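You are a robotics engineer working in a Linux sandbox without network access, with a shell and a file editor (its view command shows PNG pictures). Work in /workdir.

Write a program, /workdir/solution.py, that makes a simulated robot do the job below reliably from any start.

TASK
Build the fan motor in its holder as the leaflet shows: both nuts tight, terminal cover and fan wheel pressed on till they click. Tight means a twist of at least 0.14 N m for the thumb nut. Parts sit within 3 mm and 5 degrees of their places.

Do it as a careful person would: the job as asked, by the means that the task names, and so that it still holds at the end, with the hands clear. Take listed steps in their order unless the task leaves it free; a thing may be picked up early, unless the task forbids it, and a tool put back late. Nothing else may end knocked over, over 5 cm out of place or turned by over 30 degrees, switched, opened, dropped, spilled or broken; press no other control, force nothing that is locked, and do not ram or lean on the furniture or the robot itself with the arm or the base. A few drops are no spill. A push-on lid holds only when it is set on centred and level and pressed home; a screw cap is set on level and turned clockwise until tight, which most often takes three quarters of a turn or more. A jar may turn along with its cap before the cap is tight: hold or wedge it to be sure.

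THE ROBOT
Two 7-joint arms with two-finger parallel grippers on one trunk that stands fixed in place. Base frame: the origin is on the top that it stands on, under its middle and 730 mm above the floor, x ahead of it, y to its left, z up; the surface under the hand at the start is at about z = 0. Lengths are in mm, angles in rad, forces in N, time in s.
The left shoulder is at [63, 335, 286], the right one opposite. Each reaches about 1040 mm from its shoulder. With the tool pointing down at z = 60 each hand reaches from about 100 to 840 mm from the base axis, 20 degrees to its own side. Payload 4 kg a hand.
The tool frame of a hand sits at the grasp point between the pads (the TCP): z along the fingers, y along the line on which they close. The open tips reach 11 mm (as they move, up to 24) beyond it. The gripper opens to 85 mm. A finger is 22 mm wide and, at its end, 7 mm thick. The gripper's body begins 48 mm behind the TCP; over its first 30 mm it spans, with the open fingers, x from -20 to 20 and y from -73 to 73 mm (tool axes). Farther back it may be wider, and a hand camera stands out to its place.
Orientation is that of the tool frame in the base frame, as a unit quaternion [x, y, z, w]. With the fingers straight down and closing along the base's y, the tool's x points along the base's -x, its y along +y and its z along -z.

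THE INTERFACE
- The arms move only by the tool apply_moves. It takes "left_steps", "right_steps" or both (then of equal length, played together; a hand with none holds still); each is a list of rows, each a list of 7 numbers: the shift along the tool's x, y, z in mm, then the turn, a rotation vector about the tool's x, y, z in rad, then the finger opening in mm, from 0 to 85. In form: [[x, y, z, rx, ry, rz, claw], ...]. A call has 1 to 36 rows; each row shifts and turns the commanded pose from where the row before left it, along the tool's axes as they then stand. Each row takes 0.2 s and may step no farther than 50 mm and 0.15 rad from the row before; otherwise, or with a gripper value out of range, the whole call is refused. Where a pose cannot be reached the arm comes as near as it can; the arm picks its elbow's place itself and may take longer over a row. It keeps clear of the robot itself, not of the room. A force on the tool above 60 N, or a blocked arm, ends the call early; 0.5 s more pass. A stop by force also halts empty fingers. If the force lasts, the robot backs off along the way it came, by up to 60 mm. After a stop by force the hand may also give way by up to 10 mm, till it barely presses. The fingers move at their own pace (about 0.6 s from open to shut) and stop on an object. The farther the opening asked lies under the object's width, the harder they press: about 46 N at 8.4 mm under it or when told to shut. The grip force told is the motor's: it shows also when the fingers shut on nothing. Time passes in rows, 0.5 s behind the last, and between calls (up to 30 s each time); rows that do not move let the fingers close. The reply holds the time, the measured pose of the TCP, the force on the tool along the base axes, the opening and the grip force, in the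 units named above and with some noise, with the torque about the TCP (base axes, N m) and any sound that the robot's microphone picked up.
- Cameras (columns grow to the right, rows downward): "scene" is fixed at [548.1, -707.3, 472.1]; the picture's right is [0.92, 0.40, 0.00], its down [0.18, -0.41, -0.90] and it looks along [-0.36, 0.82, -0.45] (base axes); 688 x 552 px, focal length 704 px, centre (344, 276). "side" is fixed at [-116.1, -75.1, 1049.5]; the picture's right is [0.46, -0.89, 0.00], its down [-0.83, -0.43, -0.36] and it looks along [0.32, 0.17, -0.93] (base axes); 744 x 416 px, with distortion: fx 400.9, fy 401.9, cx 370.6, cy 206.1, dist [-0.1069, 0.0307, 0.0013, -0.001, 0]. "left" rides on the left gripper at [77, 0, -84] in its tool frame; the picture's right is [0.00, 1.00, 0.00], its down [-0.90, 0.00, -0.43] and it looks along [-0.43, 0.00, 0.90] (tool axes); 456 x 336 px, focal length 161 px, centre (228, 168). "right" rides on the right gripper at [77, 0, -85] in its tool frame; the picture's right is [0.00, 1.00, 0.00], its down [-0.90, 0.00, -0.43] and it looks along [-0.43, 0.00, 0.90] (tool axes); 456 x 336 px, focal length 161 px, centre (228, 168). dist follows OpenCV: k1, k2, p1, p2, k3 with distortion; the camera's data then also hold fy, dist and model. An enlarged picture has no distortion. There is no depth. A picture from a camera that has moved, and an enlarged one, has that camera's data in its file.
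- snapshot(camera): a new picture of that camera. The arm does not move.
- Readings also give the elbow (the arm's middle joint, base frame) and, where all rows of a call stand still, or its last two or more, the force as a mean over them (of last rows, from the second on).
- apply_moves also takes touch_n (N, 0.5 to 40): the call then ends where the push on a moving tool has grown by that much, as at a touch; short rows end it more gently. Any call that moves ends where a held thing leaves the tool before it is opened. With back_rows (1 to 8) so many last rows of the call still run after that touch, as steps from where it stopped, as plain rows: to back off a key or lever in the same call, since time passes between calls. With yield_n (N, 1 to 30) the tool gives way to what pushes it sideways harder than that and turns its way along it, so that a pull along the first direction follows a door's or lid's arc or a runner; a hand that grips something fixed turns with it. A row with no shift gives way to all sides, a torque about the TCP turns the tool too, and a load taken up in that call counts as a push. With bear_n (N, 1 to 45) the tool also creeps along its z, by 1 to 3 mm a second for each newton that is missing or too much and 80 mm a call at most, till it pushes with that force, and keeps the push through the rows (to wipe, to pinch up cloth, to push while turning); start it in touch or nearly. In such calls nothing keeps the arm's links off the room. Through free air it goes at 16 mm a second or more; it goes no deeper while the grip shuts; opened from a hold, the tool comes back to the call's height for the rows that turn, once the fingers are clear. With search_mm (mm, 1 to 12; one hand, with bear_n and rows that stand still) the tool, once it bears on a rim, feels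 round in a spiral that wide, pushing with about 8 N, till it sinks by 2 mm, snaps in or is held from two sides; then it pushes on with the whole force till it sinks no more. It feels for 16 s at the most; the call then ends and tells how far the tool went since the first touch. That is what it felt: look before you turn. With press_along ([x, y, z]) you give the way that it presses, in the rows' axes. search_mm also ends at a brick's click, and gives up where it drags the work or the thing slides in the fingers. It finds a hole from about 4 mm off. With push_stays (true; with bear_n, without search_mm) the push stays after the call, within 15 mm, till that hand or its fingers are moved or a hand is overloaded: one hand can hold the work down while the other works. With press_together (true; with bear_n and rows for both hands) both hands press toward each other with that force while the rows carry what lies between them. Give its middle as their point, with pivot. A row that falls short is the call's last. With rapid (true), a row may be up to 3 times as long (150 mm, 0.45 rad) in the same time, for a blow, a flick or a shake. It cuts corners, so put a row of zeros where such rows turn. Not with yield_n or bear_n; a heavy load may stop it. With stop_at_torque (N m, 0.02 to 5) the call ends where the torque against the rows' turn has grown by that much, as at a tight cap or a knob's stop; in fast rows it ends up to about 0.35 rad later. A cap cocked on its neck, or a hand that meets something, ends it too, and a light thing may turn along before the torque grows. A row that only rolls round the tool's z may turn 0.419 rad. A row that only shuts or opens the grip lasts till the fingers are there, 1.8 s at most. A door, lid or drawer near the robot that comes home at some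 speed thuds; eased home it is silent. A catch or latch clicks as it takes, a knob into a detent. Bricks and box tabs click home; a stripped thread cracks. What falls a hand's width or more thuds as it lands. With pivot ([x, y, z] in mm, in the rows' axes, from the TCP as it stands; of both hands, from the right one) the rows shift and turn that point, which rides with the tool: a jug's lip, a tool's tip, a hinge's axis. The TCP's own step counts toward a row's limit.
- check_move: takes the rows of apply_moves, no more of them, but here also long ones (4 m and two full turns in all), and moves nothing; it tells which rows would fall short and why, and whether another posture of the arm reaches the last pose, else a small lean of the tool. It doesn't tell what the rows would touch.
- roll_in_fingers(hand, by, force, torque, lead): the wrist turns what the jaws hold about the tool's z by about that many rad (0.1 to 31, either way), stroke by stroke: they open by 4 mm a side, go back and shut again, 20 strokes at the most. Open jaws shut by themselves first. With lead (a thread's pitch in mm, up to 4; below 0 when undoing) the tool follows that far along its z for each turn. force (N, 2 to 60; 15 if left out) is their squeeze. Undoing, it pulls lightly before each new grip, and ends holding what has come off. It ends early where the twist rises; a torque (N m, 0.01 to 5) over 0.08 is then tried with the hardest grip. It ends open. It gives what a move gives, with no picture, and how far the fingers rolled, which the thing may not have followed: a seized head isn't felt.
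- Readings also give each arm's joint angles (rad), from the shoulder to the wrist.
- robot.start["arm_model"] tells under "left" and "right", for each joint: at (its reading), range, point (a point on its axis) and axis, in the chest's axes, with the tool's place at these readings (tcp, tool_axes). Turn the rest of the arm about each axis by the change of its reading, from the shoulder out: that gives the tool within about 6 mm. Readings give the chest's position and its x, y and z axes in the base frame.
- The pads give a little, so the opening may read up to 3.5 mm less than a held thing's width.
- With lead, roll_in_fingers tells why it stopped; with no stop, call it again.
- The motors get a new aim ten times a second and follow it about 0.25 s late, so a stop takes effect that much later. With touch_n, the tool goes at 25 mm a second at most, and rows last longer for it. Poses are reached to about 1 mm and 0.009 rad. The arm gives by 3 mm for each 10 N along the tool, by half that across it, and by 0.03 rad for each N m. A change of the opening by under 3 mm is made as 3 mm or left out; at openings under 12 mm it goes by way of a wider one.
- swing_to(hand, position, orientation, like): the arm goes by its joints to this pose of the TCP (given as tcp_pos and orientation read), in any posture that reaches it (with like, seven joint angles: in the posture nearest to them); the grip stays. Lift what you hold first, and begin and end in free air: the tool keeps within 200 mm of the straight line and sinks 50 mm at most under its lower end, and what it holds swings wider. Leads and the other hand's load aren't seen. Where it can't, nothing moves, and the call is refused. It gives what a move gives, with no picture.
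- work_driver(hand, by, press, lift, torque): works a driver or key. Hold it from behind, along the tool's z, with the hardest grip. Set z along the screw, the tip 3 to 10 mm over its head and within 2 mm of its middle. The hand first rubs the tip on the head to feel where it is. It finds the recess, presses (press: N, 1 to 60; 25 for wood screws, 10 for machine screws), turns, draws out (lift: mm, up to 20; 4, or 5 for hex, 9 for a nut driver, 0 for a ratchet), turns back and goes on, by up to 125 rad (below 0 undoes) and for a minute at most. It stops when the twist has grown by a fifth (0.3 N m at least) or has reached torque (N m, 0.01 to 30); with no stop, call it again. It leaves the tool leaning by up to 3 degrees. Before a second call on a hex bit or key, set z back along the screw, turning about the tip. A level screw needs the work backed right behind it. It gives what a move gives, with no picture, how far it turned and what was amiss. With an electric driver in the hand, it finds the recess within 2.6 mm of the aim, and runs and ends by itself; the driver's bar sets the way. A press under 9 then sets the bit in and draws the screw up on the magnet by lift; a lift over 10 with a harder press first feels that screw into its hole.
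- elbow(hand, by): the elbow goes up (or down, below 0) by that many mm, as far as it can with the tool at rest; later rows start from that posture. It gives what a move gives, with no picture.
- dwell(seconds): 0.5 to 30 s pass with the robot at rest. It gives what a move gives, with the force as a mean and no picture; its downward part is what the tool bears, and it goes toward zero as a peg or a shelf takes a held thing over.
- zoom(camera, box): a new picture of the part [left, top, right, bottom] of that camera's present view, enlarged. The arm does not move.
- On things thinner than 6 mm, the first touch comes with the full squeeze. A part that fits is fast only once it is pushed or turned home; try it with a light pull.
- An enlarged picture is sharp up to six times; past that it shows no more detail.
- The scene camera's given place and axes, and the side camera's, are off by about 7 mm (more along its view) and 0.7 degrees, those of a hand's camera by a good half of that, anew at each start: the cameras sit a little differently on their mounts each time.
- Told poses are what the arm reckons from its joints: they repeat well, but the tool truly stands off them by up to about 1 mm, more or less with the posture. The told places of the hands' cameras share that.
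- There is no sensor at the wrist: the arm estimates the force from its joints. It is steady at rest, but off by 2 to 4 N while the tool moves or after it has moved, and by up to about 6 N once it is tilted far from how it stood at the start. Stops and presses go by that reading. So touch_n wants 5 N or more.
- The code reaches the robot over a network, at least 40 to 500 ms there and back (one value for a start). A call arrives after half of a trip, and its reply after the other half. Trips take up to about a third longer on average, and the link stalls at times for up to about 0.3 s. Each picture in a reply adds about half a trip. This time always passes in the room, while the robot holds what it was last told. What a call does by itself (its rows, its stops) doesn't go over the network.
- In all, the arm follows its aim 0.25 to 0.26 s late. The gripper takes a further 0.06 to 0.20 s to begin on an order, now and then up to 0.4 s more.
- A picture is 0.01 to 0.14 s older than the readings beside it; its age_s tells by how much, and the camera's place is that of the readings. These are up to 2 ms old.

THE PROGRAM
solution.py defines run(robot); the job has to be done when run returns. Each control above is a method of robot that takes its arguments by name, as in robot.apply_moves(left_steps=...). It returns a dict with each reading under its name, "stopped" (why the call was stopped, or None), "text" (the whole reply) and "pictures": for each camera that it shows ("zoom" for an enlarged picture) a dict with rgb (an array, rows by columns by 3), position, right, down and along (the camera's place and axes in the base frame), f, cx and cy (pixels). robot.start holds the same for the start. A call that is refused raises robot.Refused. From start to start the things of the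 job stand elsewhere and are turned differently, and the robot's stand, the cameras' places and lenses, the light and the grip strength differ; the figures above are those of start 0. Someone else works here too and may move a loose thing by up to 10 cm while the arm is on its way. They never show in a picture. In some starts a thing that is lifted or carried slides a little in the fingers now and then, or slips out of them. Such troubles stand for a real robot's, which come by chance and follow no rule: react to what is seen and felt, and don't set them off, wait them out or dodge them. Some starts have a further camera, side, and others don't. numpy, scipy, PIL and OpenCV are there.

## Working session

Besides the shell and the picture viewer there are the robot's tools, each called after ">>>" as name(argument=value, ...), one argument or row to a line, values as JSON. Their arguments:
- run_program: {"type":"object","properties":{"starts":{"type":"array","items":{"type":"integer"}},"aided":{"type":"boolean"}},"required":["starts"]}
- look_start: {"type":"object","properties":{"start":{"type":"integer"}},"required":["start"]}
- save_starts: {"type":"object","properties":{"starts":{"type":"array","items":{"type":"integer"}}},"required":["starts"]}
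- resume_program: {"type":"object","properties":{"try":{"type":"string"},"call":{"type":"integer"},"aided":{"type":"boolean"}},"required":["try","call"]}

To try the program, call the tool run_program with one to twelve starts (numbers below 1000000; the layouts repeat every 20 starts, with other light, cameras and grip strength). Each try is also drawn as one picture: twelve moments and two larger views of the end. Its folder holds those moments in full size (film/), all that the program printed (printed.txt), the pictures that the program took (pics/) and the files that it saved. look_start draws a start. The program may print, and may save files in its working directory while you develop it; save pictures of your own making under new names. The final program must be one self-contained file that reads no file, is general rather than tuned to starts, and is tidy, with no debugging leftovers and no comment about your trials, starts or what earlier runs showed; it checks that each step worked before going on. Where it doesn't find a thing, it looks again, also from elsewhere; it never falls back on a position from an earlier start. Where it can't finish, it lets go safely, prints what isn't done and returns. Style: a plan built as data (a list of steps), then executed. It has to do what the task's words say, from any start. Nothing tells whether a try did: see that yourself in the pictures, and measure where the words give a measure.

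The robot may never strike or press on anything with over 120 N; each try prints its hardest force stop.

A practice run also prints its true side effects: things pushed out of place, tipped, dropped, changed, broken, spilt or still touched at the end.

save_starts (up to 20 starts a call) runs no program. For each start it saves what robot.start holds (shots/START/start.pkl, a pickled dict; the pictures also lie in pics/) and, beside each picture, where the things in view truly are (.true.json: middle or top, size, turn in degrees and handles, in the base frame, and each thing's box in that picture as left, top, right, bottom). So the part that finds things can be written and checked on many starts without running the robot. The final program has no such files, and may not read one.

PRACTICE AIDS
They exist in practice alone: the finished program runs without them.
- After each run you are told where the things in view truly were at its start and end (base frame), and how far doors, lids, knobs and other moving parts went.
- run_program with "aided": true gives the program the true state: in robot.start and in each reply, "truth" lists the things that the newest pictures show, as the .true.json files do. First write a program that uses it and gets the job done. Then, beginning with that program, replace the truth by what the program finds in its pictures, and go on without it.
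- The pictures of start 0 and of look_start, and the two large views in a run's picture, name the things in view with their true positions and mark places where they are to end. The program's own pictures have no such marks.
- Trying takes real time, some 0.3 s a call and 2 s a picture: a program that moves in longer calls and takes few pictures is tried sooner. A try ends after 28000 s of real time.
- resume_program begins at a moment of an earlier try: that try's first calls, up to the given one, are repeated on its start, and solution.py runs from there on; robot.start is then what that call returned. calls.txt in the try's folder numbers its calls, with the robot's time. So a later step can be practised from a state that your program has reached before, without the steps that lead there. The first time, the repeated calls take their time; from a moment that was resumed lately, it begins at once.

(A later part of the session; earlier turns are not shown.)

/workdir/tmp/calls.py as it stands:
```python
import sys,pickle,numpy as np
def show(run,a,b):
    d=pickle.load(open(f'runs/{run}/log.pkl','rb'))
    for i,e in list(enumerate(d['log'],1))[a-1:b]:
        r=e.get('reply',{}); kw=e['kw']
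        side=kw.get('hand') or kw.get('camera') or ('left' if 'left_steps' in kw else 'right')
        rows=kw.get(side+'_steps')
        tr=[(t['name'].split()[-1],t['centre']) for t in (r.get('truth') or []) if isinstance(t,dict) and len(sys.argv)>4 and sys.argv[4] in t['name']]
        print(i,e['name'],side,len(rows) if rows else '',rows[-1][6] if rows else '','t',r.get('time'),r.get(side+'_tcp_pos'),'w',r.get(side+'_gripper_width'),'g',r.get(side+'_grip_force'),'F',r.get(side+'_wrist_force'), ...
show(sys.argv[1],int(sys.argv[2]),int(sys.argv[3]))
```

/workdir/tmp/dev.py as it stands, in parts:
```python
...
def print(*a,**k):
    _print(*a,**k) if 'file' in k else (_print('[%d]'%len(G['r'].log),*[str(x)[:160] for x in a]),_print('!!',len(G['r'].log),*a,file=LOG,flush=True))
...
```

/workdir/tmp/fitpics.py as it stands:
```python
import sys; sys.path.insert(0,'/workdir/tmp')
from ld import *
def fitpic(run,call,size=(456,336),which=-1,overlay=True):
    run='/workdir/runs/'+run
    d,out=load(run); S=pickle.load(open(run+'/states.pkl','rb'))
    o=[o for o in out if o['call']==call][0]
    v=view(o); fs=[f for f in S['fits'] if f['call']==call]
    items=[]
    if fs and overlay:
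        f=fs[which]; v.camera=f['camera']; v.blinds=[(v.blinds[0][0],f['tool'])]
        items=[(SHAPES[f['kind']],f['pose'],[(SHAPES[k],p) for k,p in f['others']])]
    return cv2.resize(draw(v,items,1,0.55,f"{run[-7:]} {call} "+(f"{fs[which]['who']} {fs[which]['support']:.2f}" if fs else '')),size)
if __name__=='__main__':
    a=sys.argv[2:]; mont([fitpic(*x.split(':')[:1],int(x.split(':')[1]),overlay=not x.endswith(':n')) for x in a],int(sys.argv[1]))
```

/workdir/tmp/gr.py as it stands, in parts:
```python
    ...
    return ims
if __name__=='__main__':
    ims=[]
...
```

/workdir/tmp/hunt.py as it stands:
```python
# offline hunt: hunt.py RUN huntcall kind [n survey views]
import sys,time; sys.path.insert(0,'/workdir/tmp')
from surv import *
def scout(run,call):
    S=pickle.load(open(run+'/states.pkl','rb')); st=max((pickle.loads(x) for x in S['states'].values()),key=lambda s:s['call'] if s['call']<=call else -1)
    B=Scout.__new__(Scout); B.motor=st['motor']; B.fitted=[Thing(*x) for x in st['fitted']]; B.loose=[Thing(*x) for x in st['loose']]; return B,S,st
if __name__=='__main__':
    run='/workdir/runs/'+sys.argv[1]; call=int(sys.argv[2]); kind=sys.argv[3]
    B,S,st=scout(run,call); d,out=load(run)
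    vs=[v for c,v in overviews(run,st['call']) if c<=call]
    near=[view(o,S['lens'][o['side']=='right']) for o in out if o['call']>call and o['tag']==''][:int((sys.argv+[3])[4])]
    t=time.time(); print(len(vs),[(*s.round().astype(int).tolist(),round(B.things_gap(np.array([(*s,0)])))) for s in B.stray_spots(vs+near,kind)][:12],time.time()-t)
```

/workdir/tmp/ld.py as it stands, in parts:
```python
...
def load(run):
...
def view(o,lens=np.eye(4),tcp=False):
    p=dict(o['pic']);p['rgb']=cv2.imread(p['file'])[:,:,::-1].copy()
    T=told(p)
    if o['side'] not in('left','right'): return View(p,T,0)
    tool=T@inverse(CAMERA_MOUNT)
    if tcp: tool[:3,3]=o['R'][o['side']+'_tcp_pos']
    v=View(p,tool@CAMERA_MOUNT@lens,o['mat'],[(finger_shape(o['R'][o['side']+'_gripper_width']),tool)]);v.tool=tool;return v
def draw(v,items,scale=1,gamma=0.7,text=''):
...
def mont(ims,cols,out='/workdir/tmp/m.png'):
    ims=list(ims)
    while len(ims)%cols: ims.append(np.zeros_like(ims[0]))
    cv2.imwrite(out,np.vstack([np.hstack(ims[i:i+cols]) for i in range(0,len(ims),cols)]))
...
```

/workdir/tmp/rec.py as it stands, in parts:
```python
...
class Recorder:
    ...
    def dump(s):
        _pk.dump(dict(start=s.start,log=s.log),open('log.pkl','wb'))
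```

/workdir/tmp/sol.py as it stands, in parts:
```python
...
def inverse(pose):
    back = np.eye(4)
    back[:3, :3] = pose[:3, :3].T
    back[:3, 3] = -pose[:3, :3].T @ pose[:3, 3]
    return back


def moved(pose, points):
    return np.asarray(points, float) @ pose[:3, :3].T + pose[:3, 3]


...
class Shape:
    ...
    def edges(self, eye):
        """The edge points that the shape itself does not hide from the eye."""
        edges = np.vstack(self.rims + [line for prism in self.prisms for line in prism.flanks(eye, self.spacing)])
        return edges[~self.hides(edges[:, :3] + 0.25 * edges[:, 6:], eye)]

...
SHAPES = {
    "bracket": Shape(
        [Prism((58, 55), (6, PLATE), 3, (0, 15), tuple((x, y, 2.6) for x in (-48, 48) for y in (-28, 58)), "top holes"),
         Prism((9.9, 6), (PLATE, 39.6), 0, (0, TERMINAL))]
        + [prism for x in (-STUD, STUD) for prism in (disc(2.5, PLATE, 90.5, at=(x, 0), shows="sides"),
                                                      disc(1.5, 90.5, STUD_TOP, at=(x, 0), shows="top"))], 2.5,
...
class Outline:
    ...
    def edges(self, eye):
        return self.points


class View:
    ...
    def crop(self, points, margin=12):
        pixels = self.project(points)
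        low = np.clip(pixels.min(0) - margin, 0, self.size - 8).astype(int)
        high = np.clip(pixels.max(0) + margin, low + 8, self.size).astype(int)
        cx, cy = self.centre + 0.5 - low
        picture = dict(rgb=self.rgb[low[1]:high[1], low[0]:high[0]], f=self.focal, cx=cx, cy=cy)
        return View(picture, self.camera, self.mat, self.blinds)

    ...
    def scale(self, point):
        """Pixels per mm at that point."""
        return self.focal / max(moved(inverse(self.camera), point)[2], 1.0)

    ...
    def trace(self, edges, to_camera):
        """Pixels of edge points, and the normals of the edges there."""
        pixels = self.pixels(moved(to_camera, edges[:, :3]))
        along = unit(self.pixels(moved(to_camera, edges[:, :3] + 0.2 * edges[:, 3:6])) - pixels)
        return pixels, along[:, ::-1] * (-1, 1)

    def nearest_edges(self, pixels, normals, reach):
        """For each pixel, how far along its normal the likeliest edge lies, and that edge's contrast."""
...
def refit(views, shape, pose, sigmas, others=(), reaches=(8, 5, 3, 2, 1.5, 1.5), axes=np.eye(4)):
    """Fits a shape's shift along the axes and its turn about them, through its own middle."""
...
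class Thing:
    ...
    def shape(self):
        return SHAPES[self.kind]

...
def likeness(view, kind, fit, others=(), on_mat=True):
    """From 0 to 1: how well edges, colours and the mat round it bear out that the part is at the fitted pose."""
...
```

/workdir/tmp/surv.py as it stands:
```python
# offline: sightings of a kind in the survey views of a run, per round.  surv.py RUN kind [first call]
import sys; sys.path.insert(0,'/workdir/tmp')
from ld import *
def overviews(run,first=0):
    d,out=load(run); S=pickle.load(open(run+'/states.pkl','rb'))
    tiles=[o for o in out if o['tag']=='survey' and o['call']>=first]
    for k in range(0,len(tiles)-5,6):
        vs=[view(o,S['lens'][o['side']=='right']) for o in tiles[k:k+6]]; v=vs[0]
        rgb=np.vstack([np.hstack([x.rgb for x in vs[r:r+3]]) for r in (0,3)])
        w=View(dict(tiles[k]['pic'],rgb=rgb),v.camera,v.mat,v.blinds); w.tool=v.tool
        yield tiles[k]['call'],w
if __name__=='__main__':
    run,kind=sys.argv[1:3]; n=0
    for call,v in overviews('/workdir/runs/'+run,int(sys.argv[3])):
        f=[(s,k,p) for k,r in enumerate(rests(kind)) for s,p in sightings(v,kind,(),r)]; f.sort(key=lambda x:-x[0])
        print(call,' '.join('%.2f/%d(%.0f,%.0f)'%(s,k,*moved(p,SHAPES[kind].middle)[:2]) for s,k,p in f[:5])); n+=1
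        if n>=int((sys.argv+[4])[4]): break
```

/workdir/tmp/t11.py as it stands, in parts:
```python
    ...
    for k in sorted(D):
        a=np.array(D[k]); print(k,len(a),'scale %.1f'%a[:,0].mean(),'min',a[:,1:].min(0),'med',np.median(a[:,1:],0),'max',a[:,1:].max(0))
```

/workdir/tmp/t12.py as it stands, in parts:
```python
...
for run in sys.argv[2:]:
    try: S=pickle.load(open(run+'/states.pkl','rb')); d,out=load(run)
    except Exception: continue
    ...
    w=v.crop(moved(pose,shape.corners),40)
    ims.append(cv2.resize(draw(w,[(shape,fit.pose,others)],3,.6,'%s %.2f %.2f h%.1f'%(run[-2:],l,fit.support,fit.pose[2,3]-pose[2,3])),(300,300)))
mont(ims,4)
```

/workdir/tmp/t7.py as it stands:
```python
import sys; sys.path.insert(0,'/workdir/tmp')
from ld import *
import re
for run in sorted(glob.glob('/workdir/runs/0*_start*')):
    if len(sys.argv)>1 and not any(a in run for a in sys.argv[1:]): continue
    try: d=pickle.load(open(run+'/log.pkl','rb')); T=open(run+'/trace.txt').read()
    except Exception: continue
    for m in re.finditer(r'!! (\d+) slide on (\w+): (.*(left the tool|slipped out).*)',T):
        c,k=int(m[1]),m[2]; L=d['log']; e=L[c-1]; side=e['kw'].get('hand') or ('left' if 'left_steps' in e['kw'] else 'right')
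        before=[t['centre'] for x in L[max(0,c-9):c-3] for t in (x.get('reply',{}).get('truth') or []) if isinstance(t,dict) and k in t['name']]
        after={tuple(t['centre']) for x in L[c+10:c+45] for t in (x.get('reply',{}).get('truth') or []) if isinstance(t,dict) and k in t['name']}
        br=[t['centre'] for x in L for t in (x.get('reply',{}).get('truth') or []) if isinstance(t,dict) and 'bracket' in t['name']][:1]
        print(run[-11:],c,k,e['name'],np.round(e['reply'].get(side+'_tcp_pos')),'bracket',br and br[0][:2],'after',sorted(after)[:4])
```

View /workdir/tmp/m.png

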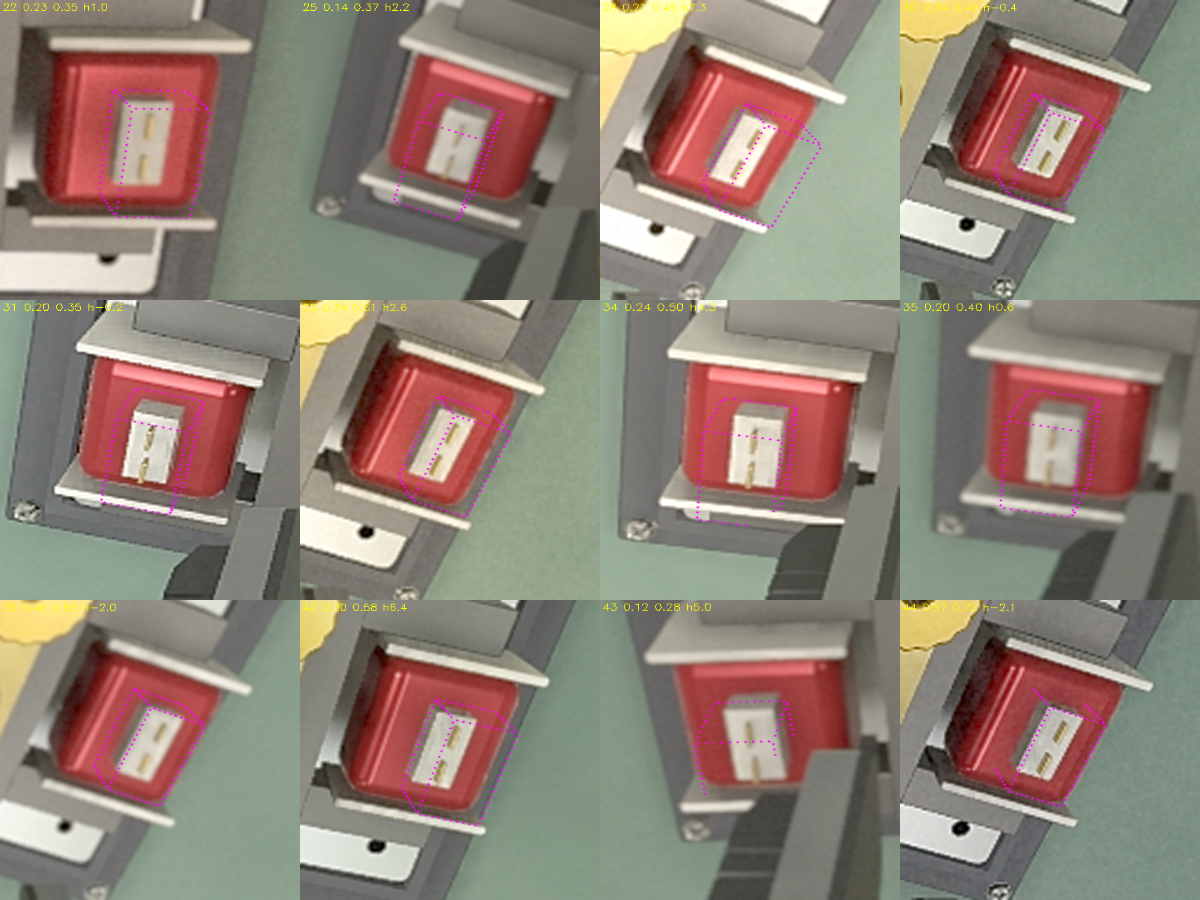

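```bash
cd /workdir && for s in 36 44 24; do echo "=== $s"; awk '/INJECTED/{f=1} f' runs/025_start$s/trace.txt | grep -v "fit watch_motor\|likeness\|fit height" | cut -c1-200 | tail -42; done
```

```text
=== 36
!! 570 slide on fan: INJECTED drop at 24 mm
  stock 4 fan(144,-18)  
  inspect fan calls 604 624 [144. -18.  24.] -> [144.7 -12.9  23.5] tilt 0  rest 0.74
  pick fan left [143. -16.   0.] lean 0 0 w 22 (0.0, 0.0) cost 0.17 call 624 
   fit pick fan pic 628 [0.23 0.53 0.  ] [ 0.   0.  -1.1] sup 0.56 314
   fit pick fan pic 632 [0.35 0.53 0.  ] [ 0.   0.  -0.1] sup 0.39 210
    holds 21.7 35.2
   fit watch_held fan pic 637 [0.01 0.07 0.02] [0.  0.  0.1] sup 0.86 138
   > 640 lower {'touch_n': 12} at [ 0.2  0.5 99.6] F [ 0.8 -1.1 -1. ] w 21.7  the force on the tool changed by as much as was asked; the   
   > 641 lower {'bear_n': 14} at [ 3.6  1.4 99.3] F [ 3.2 -1.4  6. ] w 21.3   the left tool went since the first touch: [0.4, -3.2, -0.5]
   > 642 lower {'bear_n': 14} at [ 6.7  2.4 98.8] F [2.8 1.5 7.7] w 21.3   the left tool went since the first touch: [0.8, -3.2, -0.3]
   fit watch_held fan pic 646 [-0.07 -0.09 -0.62] [-0.   0.5  3.9] sup 0.77 138
   > 649 lower {'touch_n': 12} at [-0.2 -0.2 99.3] F [-0.2  0.6 -0.1] w 21.3  the force on the tool changed by as much as was asked; the   
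   > 650 lower {'bear_n': 14} at [ 3.1  1.1 98.9] F [1.8 0.8 7.8] w 21.3   the left tool went since the first touch: [0.6, -3.0, -0.4]
   > 651 lower {'bear_n': 14} at [ 2.3  3.9 98.8] F [-1.6  2.5  7.3] w 21.3   the left tool went since the first touch: [2.9, 0.6, -0.2]
   fit watch_held fan pic 655 [ 0.   -0.08 -0.27] [-0. -0.  1.] sup 0.8 138
   > 658 lower {'touch_n': 12} at [ 0.7  0.9 98.6] F [ 0.4 -1.2  0.3] w 21.3  the force on the tool changed by as much as was asked; the   
   > 659 lower {'bear_n': 14} at [-0.2  3.7 98.7] F [-2.4  2.   8.3] w 21.3   the left tool went since the first touch: [2.5, 0.2, -0.2]
   > 660 lower {'bear_n': 14} at [-0.9  6.3 98.4] F [-2.3  2.3  7.3] w 21.3   the left tool went since the first touch: [3.0, 0.9, -0.1]
!! 660 slide on fan: the fan does not go on
   > 666 set_down {'touch_n': 7} at [209.8   4.5  -1.3] F [0.7 0.2 1.4] w 21.3  the force on the tool changed by as much as was asked; the   
     height None
  stock 4 fan(297,-197)  
  inspect fan calls 707 727 [ 297. -197.   24.] -> [ 297.8 -199.6   23.5] tilt 0  rest 0.78
  pick fan right [ 297. -203.    0.] lean 0 0 w 22 (0.0, 0.0) cost 0.41 call 727 
   fit pick fan pic 732 [0.41 0.26 0.  ] [ 0.   0.  -0.7] sup 0.45 317
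!! 732 slide on fan: the fan is not where it was seen
!! 732 slide on fan failed 3 times. Not done: slide on fan, press home fan, check motor
END t 2027.1 cpu 74.55 MB 235
=== 44
  inspect cover calls 480 499 [ 300. -100.    7.] -> [298.  -99.6   6.9] tilt 0  rest 0.84
  pick cover right [ 298. -100.    0.] lean 0 0 w 12.6 (0.0, 0.0) cost 0.24 call 499 
   fit pick cover pic 504 [0.34 0.11 0.  ] [ 0.   0.  -0.3] sup 0.85 104
   fit pick cover pic 508 [ 0.5  -0.16  0.  ] [ 0.   0.  -0.3] sup 0.72 72
    holds 12.8 55.0
   fit watch_held cover pic 513 [-0.02  0.05 -0.04] [-0.   0.6  0.1] sup 0.93 63
   > 516 lower {'touch_n': 12} at [-0.2 46.2 65.1] F [-0.3  0.4  1.8] w 12.8  the force on the tool changed by as much as was asked; the   
     height 0.88
STEP 16 press home cover call 521 t 1312.7
   > 528 press_home {'touch_n': 8} at [ -0.   46.3 103. ] F [ 0.5 -1.3  3.1] w 0.0  the force on the tool changed by as much as was asked; the   
   > 529 press_home {'bear_n': 22} at [ -0.8  47.2 102.2] F [-2.5 -6.1 22.9] w 0.0   
   > 530 press_home {'bear_n': 30} at [ -0.4  47.2 101.3] F [-4.4 -7.5 29.8] w 0.0  snap 
STEP 17 slide on fan call 532 t 1333.1
  pick fan right [ 395. -194.    0.] lean 0 0 w 22 (0.0, 0.0) cost 0.07 call 532 
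   fit pick fan pic 536 [-0.63 -0.5   0.  ] [0.  0.  0.1] sup 0.98 310
   fit pick fan pic 540 [ 0.4  -0.06  0.  ] [ 0.   0.  -0.1] sup 0.85 212
    holds 22.0 40.2
  key 44 /workdir/runs/025_start44
!! 545 slide on fan: INJECTED drop at 10 mm
  stock 4  MISSING {'fan': 1}
  hunt fan call 579
  inspect fan calls 599 618 [302. 139.  72.] -> [302.5 138.8  71.5] tilt 0  rest 0.00
  inspect fan calls 618 637 [289. 139.  28.] -> [288.7 138.8  27.5] tilt 0  rest 0.00
  inspect fan calls 637 656 [330. 125.  92.] -> [393.9 208.3  23.5] tilt 0  rest 0.40
  HUNT RESULT [393.9 208.3  23.5] true [399. 211.  24.]
  inspect fan calls 656 675 [394. 208.  24.] -> [395.8 209.2  23.5] tilt 0  rest 0.59
  pick fan left [392. 209.   0.] lean 0 0 w 22 (0.0, 0.0) cost 0.09 call 675 
   fit pick fan pic 679 [-0.04  0.17  0.  ] [ 0.   0.  -0.3] sup 0.39 317
!! 679 slide on fan: the fan is not where it was seen
     height None
  stock 4  MISSING {'fan': 1}
  hunt fan call 718
  inspect fan calls 738 757 [399. 221.  -0.] -> [391.5 208.5  16. ] tilt 1  rest 0.41 tumb 0.67
  HUNT RESULT [391.49 208.5   15.96] true [399. 211.  24.]
!! 757 HUNT MISSED fan [399. 211.  24.]
  inspect fan calls 757 776 [399. 211.  24.] -> [399.1 208.6  23.5] tilt 0  rest 0.60
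  inspect fan calls 776 795 [399. 209.  24.] -> [399.  208.2  23.5] tilt 0  rest 0.60
  pick fan left [395. 208.   0.] lean 0 0 w 22 (0.0, 0.0) cost 0.13 call 795 
   fit pick fan pic 799 [0.37 0.47 0.  ] [ 0.   0.  -1.6] sup 0.45 314
!! 799 slide on fan: the fan is not where it was seen
!! 799 slide on fan failed 3 times. Not done: slide on fan, press home fan, check motor
END t 2037.6 cpu 114.8 MB 358
=== 24
!! 276 slide on rotor: stopped (left hand): the held thing left the tool; the commanded pose is now the measured one
  stock 4 cover(205,-84) nut(147,-67) spacer(178,-182) nut(233,175) spacer(249,324) fan(396,-189) collar(268,-21) strap(202,120) rotor(395,255/105)  
  inspect rotor calls 309 329 [395. 255.  13.] -> [396.9 256.   11.6] tilt 105  rest 0.42 tumb 0.43
  pick rotor left [397. 219.  22.] lean 0 15 w 30 (0.0, 0.0) cost 0.12 call 329 staging
   fit pick rotor pic 333 [0.28 0.23 0.  ] [ 0.   0.  -0.9] sup 0.7 285
   fit pick rotor pic 337 [-0.17  0.52  0.  ] [0.  0.  0.6] sup 0.64 210
    holds 29.4 24.2
   > 343 set_down {'touch_n': 7} at [230.4 -97.7  17.1] F [1.6 1.3 2.3] w 29.4  the force on the tool changed by as much as was asked; the   
  inspect rotor calls 345 364 [ 280. -120.   15.] -> [ 284.5 -111.6   11.9] tilt 105  rest 0.45 tumb 0.46
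  pick rotor right [ 248. -106.   22.] lean 3 15 w 30 (0.0, 0.0) cost 0.23 call 364 staging
   fit pick rotor pic 369 [ 0.01 -0.07  0.  ] [ 0.   0.  -0.4] sup 0.64 285
!! 369 slide on rotor: the rotor is not where it was seen
     height None
  stock 4 cover(205,-84) nut(147,-67) spacer(249,324) spacer(178,-182) collar(268,-22) fan(396,-189) nut(233,175) strap(207,118) MISSING {'rotor': 1}
  hunt rotor call 409
  inspect rotor calls 429 448 [339. 110.  87.] -> [338.8 110.   87. ] tilt 0  rest 0.00 tumb 0.00
  inspect rotor calls 448 467 [298.  61.  23.] -> [297.5  61.2  23. ] tilt 0  rest 0.00 tumb 0.00
  inspect rotor calls 467 486 [339.  80.  59.] -> [338.8  80.   59. ] tilt 0  rest 0.00 tumb 0.00
  HUNT RESULT None true [ 285. -111.   12.]
!! 486 HUNT MISSED rotor [ 285. -111.   12.]
  inspect rotor calls 486 505 [ 285. -111.   12.] -> [ 284.6 -111.5   12. ] tilt 105  rest 0.44 tumb 0.45
  inspect rotor calls 505 524 [ 285. -111.   12.] -> [ 284.5 -111.5   11.7] tilt 105  rest 0.44 tumb 0.45
  pick rotor left [ 248. -106.   22.] lean 1 15 w 30 (0.0, 0.0) cost 0.3 call 524 staging
   fit pick rotor pic 528 [-0.33 -0.45  0.  ] [ 0.   0.  -0.2] sup 0.59 284
   fit pick rotor pic 532 [ 0.54 -0.3   0.  ] [0.  0.  0.4] sup 0.6 213
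    holds 29.4 24.7
   > 537 set_down {'touch_n': 7} at [123.2  -5.3  17. ] F [-0.1  1.9  1.3] w 29.4  the force on the tool changed by as much as was asked; the   
  inspect rotor calls 539 558 [360. -40.  15.] -> [360.8 -40.2  14.3] tilt 90  rest 0.47 tumb 0.48
  pick rotor right [334. -13.  14.] lean 40 50 w 30 (0.0, 0.0) cost 2.34 call 558 staging
   fit pick rotor pic 563 [0.57 0.7  0.  ] [0.  0.  0.2] sup 0.59 283
   fit pick rotor pic 567 [ 0.07 -0.28  0.  ] [0.  0.  0.4] sup 0.75 194
    holds 29.4 28.9
   > 572 set_down {'touch_n': 7} at [228.1 -60.5   0.1] F [ 2.2 -2.6 -1.3] w 29.4  the force on the tool changed by as much as was asked; the   
  inspect rotor calls 574 594 [ 280. -120.   38.] -> [ 278.6 -118.    38. ] tilt 0  rest 0.62
  pick rotor right [ 279. -118.    0.] lean 0 0 w 15 (0.0, 0.0) cost 0.29 call 594 
   fit pick rotor pic 599 [ 0.1  -0.44  0.  ] [0. 0. 0.] sup 0.79 253
   fit pick rotor pic 603 [ 0.16 -0.04  0.  ] [0. 0. 0.] sup 0.68 166
    holds 14.4 30.3
   > 606 follow {} at [ 92.3  -8.  117.9] F [ 1.  -2.7 -0.2] w 9.0  the held thing left the tool; the commanded pose is now the thud stopped (right hand): the held thing left the tool; the commanded p
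!! 606 slide on rotor: stopped (right hand): the held thing left the tool; the commanded pose is now the measured one
!! 606 slide on rotor failed 3 times. Not done: slide on rotor, slide on spacer, slide on spacer, slide on collar, slide on strap, slide on nut, screw tight nut, slide on nut, screw tight nut, slide o
END t 1624.6 cpu 257.64 MB 355
```

```bash
cd /workdir && python tmp/fitpics.py 3 025_start36:628:n 025_start36:637:n 025_start44:679:n 025_start44:536:n 025_start24:369:n 025_start24:528:n; python tmp/calls.py 025_start36 626 634 fan | cut -c1-220 | tail -4
```

```text
631 apply_moves left 3 16.0 t 1693.9 [138.9, -19.4, 59.2] w 21.7 g 35.4 F [0.6, -2.0, 0.3]   [('wheel', [141.0, -21.0, 24.0]), ('bracket', [304.0, 10.0, 49.0])] 
632 zoom left   t None None w None g None F None   [('wheel', [141.0, -21.0, 24.0]), ('bracket', [304.0, 10.0, 49.0])] 
633 apply_moves left 3 16.0 t 1696.2 [138.8, -19.1, 71.1] w 21.7 g 34.9 F [0.9, -1.3, -1.8]   [('wheel', [141.0, -21.0, 36.0]), ('bracket', [304.0, 10.0, 49.0])] 
634 apply_moves left 3 16.0 t 1697.8 [138.7, -19.1, 143.9] w 21.7 g 35.2 F [0.1, -0.3, -1.4]   [('wheel', [141.0, -21.0, 109.0]), ('bracket', [304.0, 10.0, 49.0])] 
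```

View /workdir/tmp/m.png

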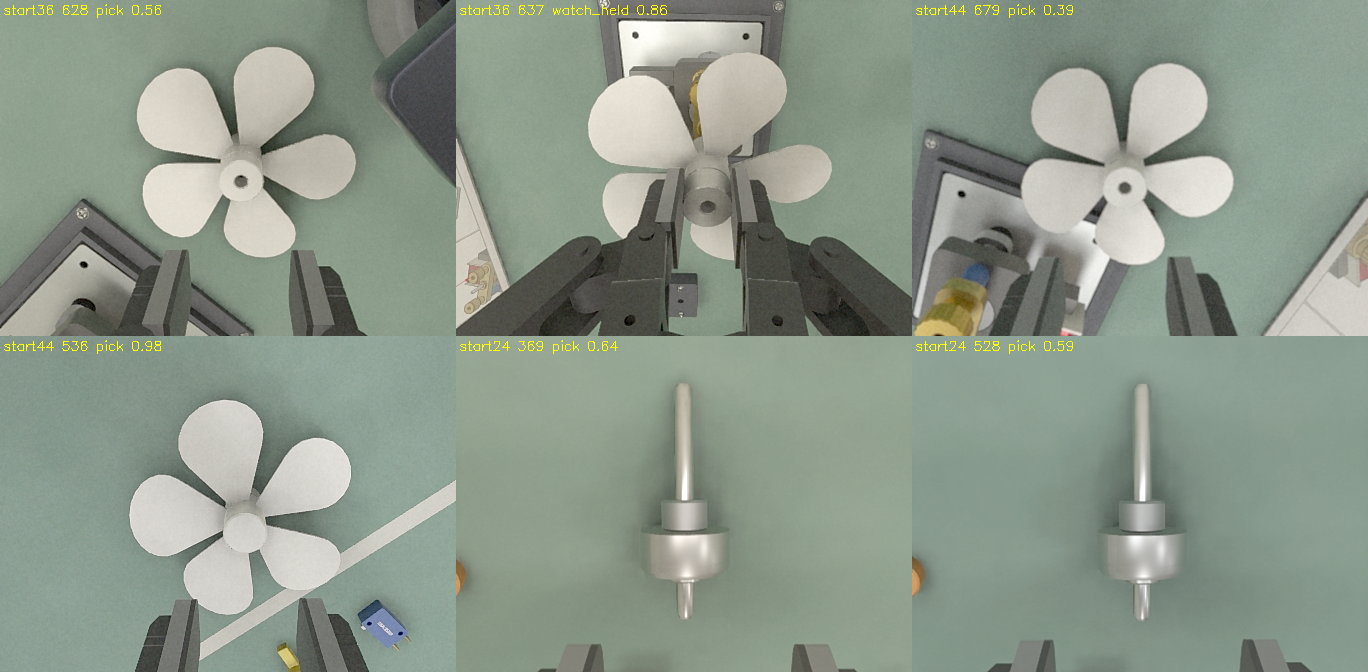

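```bash
cd /workdir && cat > tmp/t13.py <<'E'
# overlay with supported (green) and unsupported (red) edge points
import sys; sys.path.insert(0,'/workdir/tmp')
from ld import *
PAL=np.array([(90,160,90),(200,200,200),(30,30,30),(255,80,0),(0,200,220),(0,120,255),(0,0,220),(255,255,255),(128,0,128)],np.uint8)
ims=[];cl=[]
for x in sys.argv[1:]:
    run,call=x.split(':'); call=int(call); run='/workdir/runs/'+run
    d,out=load(run); S=pickle.load(open(run+'/states.pkl','rb')); o=[o for o in out if o['call']==call][0]
    v=view(o); f=[f for f in S['fits'] if f['call']==call][-1]; v.camera=f['camera']; v.blinds=[(v.blinds[0][0],f['tool'])]
    sh=SHAPES[f['kind']]; oth=[(SHAPES[k],p) for k,p in f['others']]
    v=v.crop(moved(f['pose'],sh.corners),5); k=440/max(v.size)
    fit=refit([v],sh,f['pose'],(1,1,0,0,0,.02),oth)
    e=v.edges(sh,fit.pose,oth); px,n=v.trace(e,inverse(v.camera)@fit.pose); off,con=v.nearest_edges(px,n,1.5)
    im=draw(v,[],k,.7,'%.2f %.2f'%(fit.support,likeness(v,f['kind'],fit,oth)))
    for p,a,c in zip(px,off,con): cv2.circle(im,tuple(((p+.5)*k*16).astype(int)),22,(0,255,0) if abs(a)<1.3 and c>.08 else (0,255,255) if abs(a)<1.3 and c>.04 else (0,0,255),-1,cv2.LINE_AA,4)
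    c=cv2.resize(PAL[v.colours],im.shape[1::-1],interpolation=0)
    pad=lambda a:cv2.copyMakeBorder(a[:440,:440],0,440-min(440,a.shape[0]),0,440-min(440,a.shape[1]),0)
    ims.append(pad(im)); cl.append(pad(c))
mont(ims+cl,len(ims))
E
python tmp/t13.py 025_start24:369 025_start24:563 025_start38:295; python tmp/t7.py | tail -60
```

```text
017_start20 275 spacer swing_to [170. -16. 117.] bracket [354.0, 110.0] after [(147.0, -9.0, 22.0), (147.0, -8.0, 10.0), (339.0, 138.0, 63.0)]
017_start22 168 rotor swing_to [334. 117. 156.] bracket [354.0, 60.0] after [(396.0, 195.0, 15.0)]
017_start24 170 rotor swing_to [413. 265. 152.] bracket [354.0, 110.0] after [(413.0, 233.0, 15.0)]
017_start25 244 bush swing_to [296. -53. 116.] bracket [254.0, 60.0] after [(156.0, -75.0, 7.0), (239.0, 89.0, 20.0)]
020_start22 109 bush apply_moves [340.  32.  50.] bracket [354.0, 60.0] after [(340.0, 31.0, 20.0), (340.0, 87.0, 20.0)]
022_start22 233 collar apply_moves [ 208. -166.  110.] bracket [354.0, 60.0] after [(205.0, -168.0, 4.0)]
022_start25 333 nut swing_to [400. -44. 132.] bracket [254.0, 60.0] after [(14.0, -212.0, 10.0), (402.0, -48.0, 10.0)]
022_start25 560 fan swing_to [ 300. -126.  155.] bracket [254.0, 60.0] after [(254.0, 60.0, 49.0), (299.0, -135.0, 24.0)]
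022_start26 100 bush swing_to [340. -18. 132.] bracket [354.0, 10.0] after [(340.0, 37.0, 20.0), (361.0, -29.0, 21.0)]
022_start27 77 bush swing_to [386. -13. 148.] bracket [354.0, 10.0] after [(293.0, 224.0, 6.0), (388.0, -16.0, 20.0)]
022_start28 144 bridge apply_moves [300. 260.  40.] bracket [354.0, 110.0] after [(296.0, 259.0, 7.0)]
022_start28 352 spacer swing_to [333.  18. 133.] bracket [354.0, 110.0] after [(274.0, -23.0, 10.0), (338.0, 139.0, 63.0)]
022_start28 409 spacer swing_to [319.  42. 131.] bracket [354.0, 110.0] after [(338.0, 139.0, 63.0), (387.0, -94.0, 6.0)]
022_start28 732 cover swing_to [303.  38. 132.] bracket [354.0, 110.0] after [(307.0, -42.0, 6.0)]
022_start32 203 stator swing_to [230. 219. 143.] bracket [354.0, 10.0] after [(243.0, 215.0, 15.0)]
022_start35 255 strap apply_moves [159.  77. 111.] bracket [304.0, 60.0] after [(156.0, 76.0, 6.0)]
022_start35 335 nut swing_to [ 348. -155.  122.] bracket [304.0, 60.0] after [(326.0, -229.0, 10.0), (391.0, -166.0, 10.0)]
025_start24 276 rotor swing_to [372. 156. 158.] bracket [354.0, 110.0] after [(397.0, 257.0, 12.0)]
025_start24 606 rotor swing_to [331.  18. 174.] bracket [354.0, 110.0] after []
025_start38 121 bridge swing_to [315. 251. 135.] bracket [304.0, 160.0] after [(322.0, 257.0, 7.0)]
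025_start43 144 stator swing_to [240. 332. 118.] bracket [354.0, 10.0] after [(226.0, 340.0, 15.0)]
025_start43 248 spacer apply_moves [213.  30. 115.] bracket [354.0, 10.0] after [(206.0, -308.0, 10.0), (220.0, 10.0, 6.0)]
025_start43 712 nut apply_moves [ 107. -206.  157.] bracket [354.0, 10.0] after [(108.0, -205.0, 10.0), (339.0, 38.0, 91.0)]
```

View /workdir/tmp/m.png

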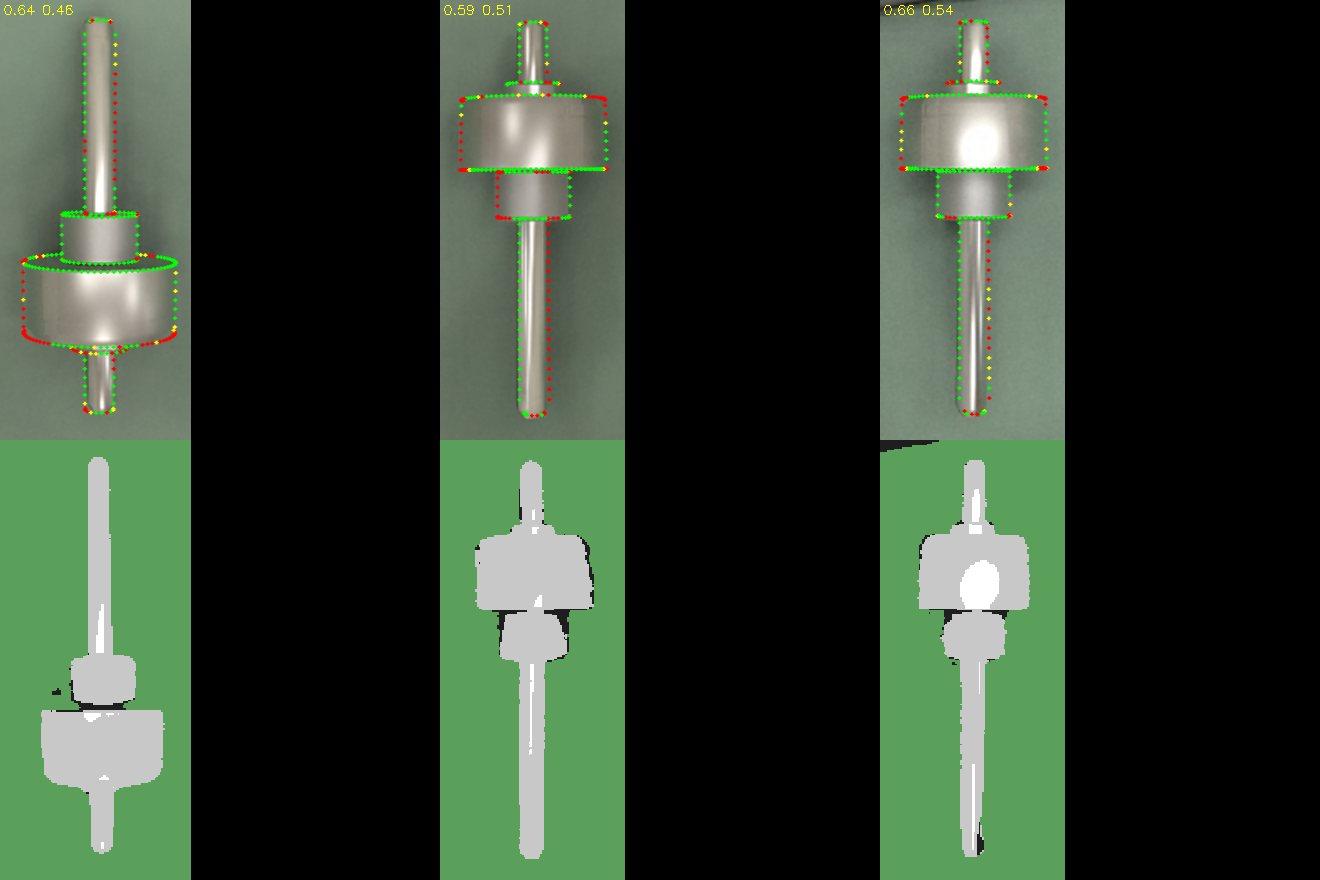

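```bash
cd /workdir && for s in 21 23 43; do echo "=== $s"; grep "hunt\|HUNT\|inspect\|!!\|  pick" runs/025_start$s/trace.txt | cut -c1-170 | tail -22; done
```

```text
=== 21
  pick bush left [322. 120.  12.] lean 0 0 w 16 (0.0, 0.0) cost 1.02 call 283 
  pick bridge left [460. 420.   0.] lean 0 0 w 76 (0.0, 0.0) cost 1.35 call 305 
!! 319 slide on bridge: INJECTED drop at 12 mm
  hunt bridge call 353
  inspect bridge calls 373 395 [272. 308.   5.] -> [269.4 309.6   0.5] tilt 179  rest 0.00 tumb 0.94
  HUNT RESULT [269.39 309.57   0.55] true [268. 150.  23.]
!! 395 HUNT MISSED bridge [268. 150.  23.]
  inspect bridge calls 395 416 [268. 150.  23.] -> [267.1 149.1  20.8] tilt 169  rest 0.00 tumb 0.49
  inspect bridge calls 416 435 [267. 149.  21.] -> [267.  149.2  20.9] tilt 169  rest 0.00 tumb 0.48
  pick bridge right [266. 149.  28.] lean 51 50 w 76 (0.0, 0.0) cost 3.4 call 435 staging
!! 440 slide on bridge: the bridge is not where it was seen
  hunt bridge call 480
  inspect bridge calls 500 516 [298. 308.   5.] -> [298.  308.    4.8] tilt 0  rest 0.00 tumb 0.00
  inspect bridge calls 516 538 [270. 310.   5.] -> [269.5 309.6   0.3] tilt 178  rest 0.00 tumb 0.95
  HUNT RESULT [269.54 309.56   0.33] true [268. 150.  23.]
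!! 538 HUNT MISSED bridge [268. 150.  23.]
  inspect bridge calls 538 559 [268. 150.  23.] -> [267.  149.1  21. ] tilt 170  rest 0.00 tumb 0.47
  inspect bridge calls 559 578 [267. 149.  21.] -> [266.8 149.   21.2] tilt 170  rest 0.00 tumb 0.49
  pick bridge right [266. 149.  28.] lean 58 41 w 76 (0.0, 0.0) cost 3.64 call 578 staging
  inspect bridge calls 595 615 [300. -60.  11.] -> [300. -60.  11.] tilt 90  rest 0.00
!! 615 slide on bridge: the bridge is not where it was seen
!! 615 slide on bridge failed 3 times. Not done: slide on bridge, slide on stator, slide on rotor, slide on spacer, slide on spacer, slide on collar, slide on strap, slid
=== 23
!! 124 slide on bridge: INJECTED drop at 19 mm
  hunt bridge call 159
  inspect bridge calls 179 198 [368.   0.  21.] -> [367.3   1.1  19.9] tilt 1  rest 0.00 tumb 0.85
  HUNT RESULT [367.33   1.15  19.93] true [367.   1.  21.]
  inspect bridge calls 198 217 [367.   1.  20.] -> [367.4   1.2  20.2] tilt 0  rest 0.00 tumb 0.86
  pick bridge right [367.   1.  13.] lean 0 0 w 76 (0.0, 0.0) cost 1.59 call 217 
  pick stator right [208. 360.   0.] lean 11 11 w 72 (0, 9) cost 2.06 call 243 
!! 257 slide on stator: INJECTED drop at 36 mm
  hunt stator call 292
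  inspect stator calls 312 331 [414.  60.  25.] -> [400.6  75.6  31.2] tilt 23  rest 0.00 tumb 0.89
  HUNT RESULT [400.6   75.62  31.18] true [401.  76.  32.]
  inspect stator calls 331 350 [401.  76.  31.] -> [400.6  75.7  31.1] tilt 24  rest 0.00 tumb 0.91
  pick stator left [387.  59.  22.] lean 24 0 w 72 (0, 9) cost 0.61 call 350 
  pick rotor right [230. 185.   0.] lean 0 0 w 15 (0.0, 0.0) cost 0.57 call 373 
!! 388 slide on rotor: INJECTED drop at 15 mm
  hunt rotor call 422
  inspect rotor calls 442 461 [339. -18.  63.] -> [338.8 -17.5  63. ] tilt 0  rest 0.00 tumb 0.00
  inspect rotor calls 461 480 [350.  12.  67.] -> [350.   12.5  67. ] tilt 0  rest 0.00 tumb 0.00
  inspect rotor calls 480 499 [298.  69.  23.] -> [297.5  68.8  23. ] tilt 0  rest 0.00 tumb 0.00
  HUNT RESULT None true [331.  13.  67.]
!! 499 HUNT MISSED rotor [331.  13.  67.]
  inspect rotor calls 499 518 [331.  13.  67.] -> [331.  13.  67.] tilt 0  rest 0.00 tumb 0.00
=== 43
  inspect nut calls 509 522 [ 107. -206.   10.] -> [ 107.6 -205.6    9.8] tilt 0  rest 0.72
  inspect nut calls 522 543 [ 347. -418.   10.] -> [ 347.2 -417.9   10.2] tilt 180  rest 0.00 tumb 0.00
!! 543 slide on nut: the nut is not where it was seen
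  hunt nut call 583
  inspect nut calls 603 622 [353.  63.  24.] -> [353.6  61.3  22.7] tilt 2  rest 0.00 tumb 0.62
  HUNT RESULT [353.57  61.29  22.74] true [354.  61.  24.]
  inspect nut calls 622 641 [354.  61.  23.] -> [353.5  61.3  22.7] tilt 2  rest 0.00 tumb 0.61
  pick nut left [353.  61.  13.] lean 2 0 w 21.5 (0.0, 0.0) cost 0.62 call 641 
  pick nut left [ 107. -206.    0.] lean 0 0 w 21.5 (0.0, 0.0) cost 0.58 call 700 
!! 712 slide on nut: stopped in row 4 (left hand): the held thing left the tool; the commanded pose is now the measured one
  inspect nut calls 745 758 [ 108. -206.   10.] -> [ 108.1 -205.     9.8] tilt 0  rest 0.74
  pick nut left [ 108. -205.    0.] lean 0 0 w 21.5 (0.0, 0.0) cost 0.62 call 758 
!! 784 screw tight nut: the nut does not show on its stud
  pick cover left [ 279. -102.    0.] lean 0 0 w 12.6 (0.0, 0.0) cost 0.27 call 823 
!! 837 slide on cover: INJECTED drop at 26 mm
  hunt cover call 871
  inspect cover calls 891 910 [370.  16.  58.] -> [370.2  15.5  57.9] tilt 0  rest 0.00 tumb 0.00
  inspect cover calls 910 929 [352.  11.  50.] -> [352.2  11.   49.9] tilt 0  rest 0.00 tumb 0.00
  inspect cover calls 929 948 [397.  11.  38.] -> [397.2  11.   37.9] tilt 0  rest 0.00 tumb 0.00
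  HUNT RESULT None true [359.  10.  61.]
!! 948 HUNT MISSED cover [359.  10.  61.]
  inspect cover calls 948 967 [359.  10.  61.] -> [359.  10.  61.] tilt 0  rest 0.00 tumb 0.00
```

```bash
cd /workdir && python tmp/t9.py 025_start21:400 025_start23:503 025_start43:952 && cp tmp/m.png tmp/m1.png; grep -B1 "hunt bridge call 353" runs/025_start21/trace.txt | cut -c1-250; grep "bridge" runs/025_start21/trace.txt | tail -8 | cut -c1-200
```

```text
  stock 4 strap(273,308) collar(324,16) nut(239,22) cover(148,266) spacer(95,152) fan(90,-180) nut(67,61) stator(156,468) rotor(155,335) spacer(286,-210) MISSING {'bridge': 1}
  hunt bridge call 353
  inspect bridge calls 538 559 [268. 150.  23.] -> [267.  149.1  21. ] tilt 170  rest 0.00 tumb 0.47
  inspect bridge calls 559 578 [267. 149.  21.] -> [266.8 149.   21.2] tilt 170  rest 0.00 tumb 0.49
  pick bridge right [266. 149.  28.] lean 58 41 w 76 (0.0, 0.0) cost 3.64 call 578 staging
   fit pick bridge pic 583 [ 0.08 -0.21  0.  ] [0.  0.  0.3] sup 0.67 172
   fit pick bridge pic 587 [ 0.12 -0.22  0.  ] [ 0.   0.  -0.1] sup 0.63 167
  inspect bridge calls 595 615 [300. -60.  11.] -> [300. -60.  11.] tilt 90  rest 0.00
!! 615 slide on bridge: the bridge is not where it was seen
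!! 615 slide on bridge failed 3 times. Not done: slide on bridge, slide on stator, slide on rotor, slide on spacer, slide on spacer, slide on collar, slide on strap, slide on nut, screw tight nut, sli
```

View /workdir/tmp/m1.png

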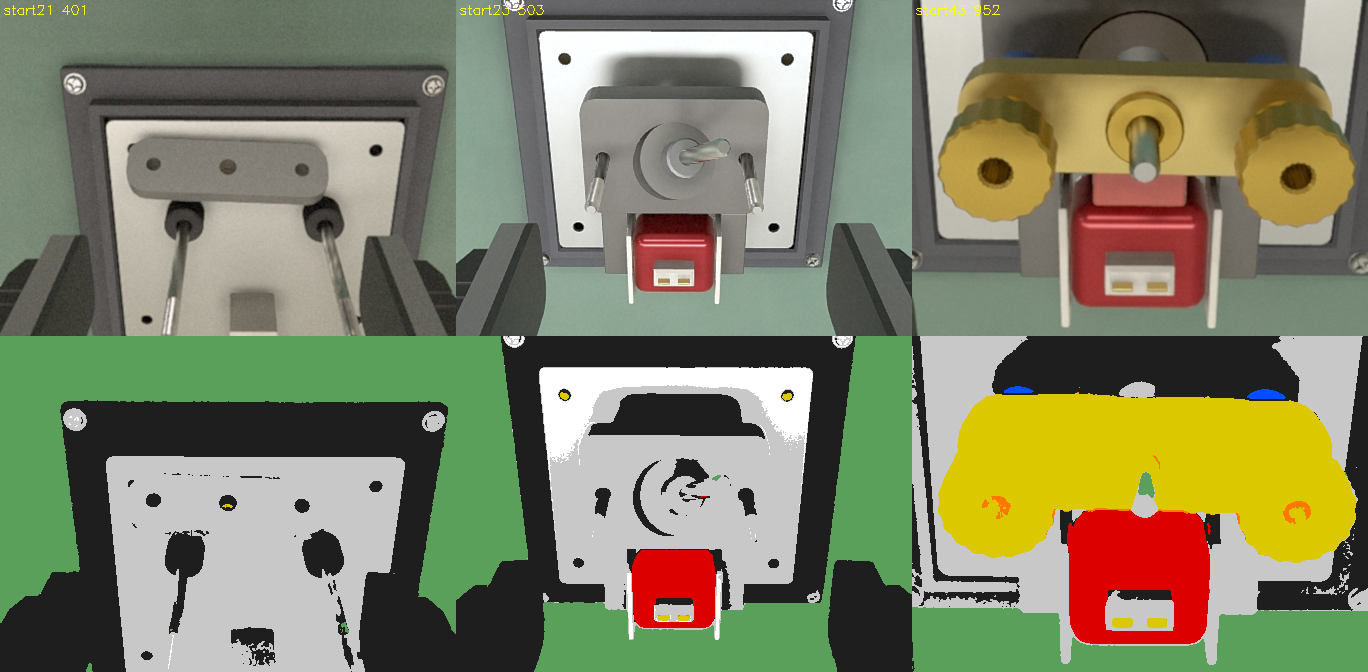

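```bash
cd /workdir && cat > tmp/t14.py <<'E'
import sys,time; sys.path.insert(0,'/workdir/tmp')
from hunt import *
from gr import true
def case(name,call,kind):
    run='/workdir/runs/'+name; B,S,st=scout(run,call); d,out=load(run); B.loose=[]
    I=[I for I in S['insp'] if I['a']>call][0]; B.motor=I['others'][0][1]
    vs=[view(o,S['lens'][o['side']=='right']) for o in out if call<o['call']<=I['a'] and o['tag']=='']
    tr=[np.array(t['centre']) for e in d['log'][call:I['a']] for t in (e.get('reply',{}).get('truth') or []) if isinstance(t,dict) and kind.replace('fan','wheel') in t['name'] and 'bracket' not in t['name']]
    known=[moved(B.motor,t.middle) for t in B.fitted if t.kind==kind]
    tr=[c for c in tr if all(np.linalg.norm(c-m)>9 for m in known)]
    return B,vs,min(tr,key=lambda c:np.linalg.norm(c-B.motor[:3,3]))
def cases():
    import re
    for f in sorted(glob.glob('/workdir/runs/02[345]_*/trace.txt')):
        for m in re.finditer(r'hunt (\w+) call (\d+)',open(f).read()): yield f.split('/')[-2],int(m[2]),m[1]
if __name__=='__main__':
    C=[]
    for c in cases():
        try: B,vs,tr=case(*c)
        except Exception as e: print(c,'skip',repr(e)[:50]); continue
        print(c,len(vs),tr,moved(inverse(B.motor),tr).round(),'scale %.1f'%vs[0].scale(tr))
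        C.append((c,B.motor,[(t.kind,t.pose) for t in B.fitted],[(v.rgb,v.focal,v.centre,v.camera,v.mat,v.tool) for v in vs],tr))
    pickle.dump(C,open('/workdir/tmp/hunts.pkl','wb'))
E
python tmp/t14.py
```

```text
('023_start21', 180, 'bush') 3 [258. 210.  21.] [-51. -32.  21.] scale 1.2
('024_start21', 180, 'bush') 6 [311. 138.  21.] [21. 21. 21.] scale 1.5
('024_start21', 345, 'bush') 6 [311. 138.  21.] [21. 21. 21.] scale 1.5
('025_start21', 225, 'bush') 6 [321. 121.  20.] [39. 31. 19.] scale 1.4
('025_start21', 353, 'bridge') 6 [268. 150.  23.] [ 10. -22.  22.] scale 1.6
('025_start21', 480, 'bridge') 6 [268. 150.  23.] [ 11. -21.  22.] scale 1.6
('025_start23', 159, 'bridge') 6 [367.   1.  21.] [ 8. 28. 21.] scale 1.5
('025_start23', 292, 'stator') 6 [401.  76.  32.] [-66.  62.  32.] scale 1.4
('025_start23', 422, 'rotor') 6 [331.  13.  67.] [-4. -7. 67.] scale 1.8
('025_start24', 184, 'stator') 6 [358. 152.  42.] [-41.  19.  42.] scale 1.6
('025_start24', 409, 'rotor') 6 [ 285. -111.   12.] [220. -55.  13.] scale 1.6
('025_start41', 310, 'collar') 6 [305. 144.  58.] [16. 16. 59.] scale 1.7
('025_start41', 414, 'collar') 6 [289. 146.  58.] [14.  0. 58.] scale 1.7
('025_start41', 541, 'strap') 6 [327.  83.  13.] [77. 38. 14.] scale 1.4
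('025_start43', 583, 'nut') 6 [354.  61.  24.] [-50.  15.  24.] scale 1.5
('025_start43', 871, 'cover') 6 [359.  10.  61.] [-1. 20. 62.] scale 1.7
('025_start44', 579, 'fan') 6 [333. 116. 120.] [ -5.  -7. 121.] scale 2.4
('025_start44', 718, 'fan') 6 [399. 211.  24.] [-101.   60.   24.] scale 1.4
```

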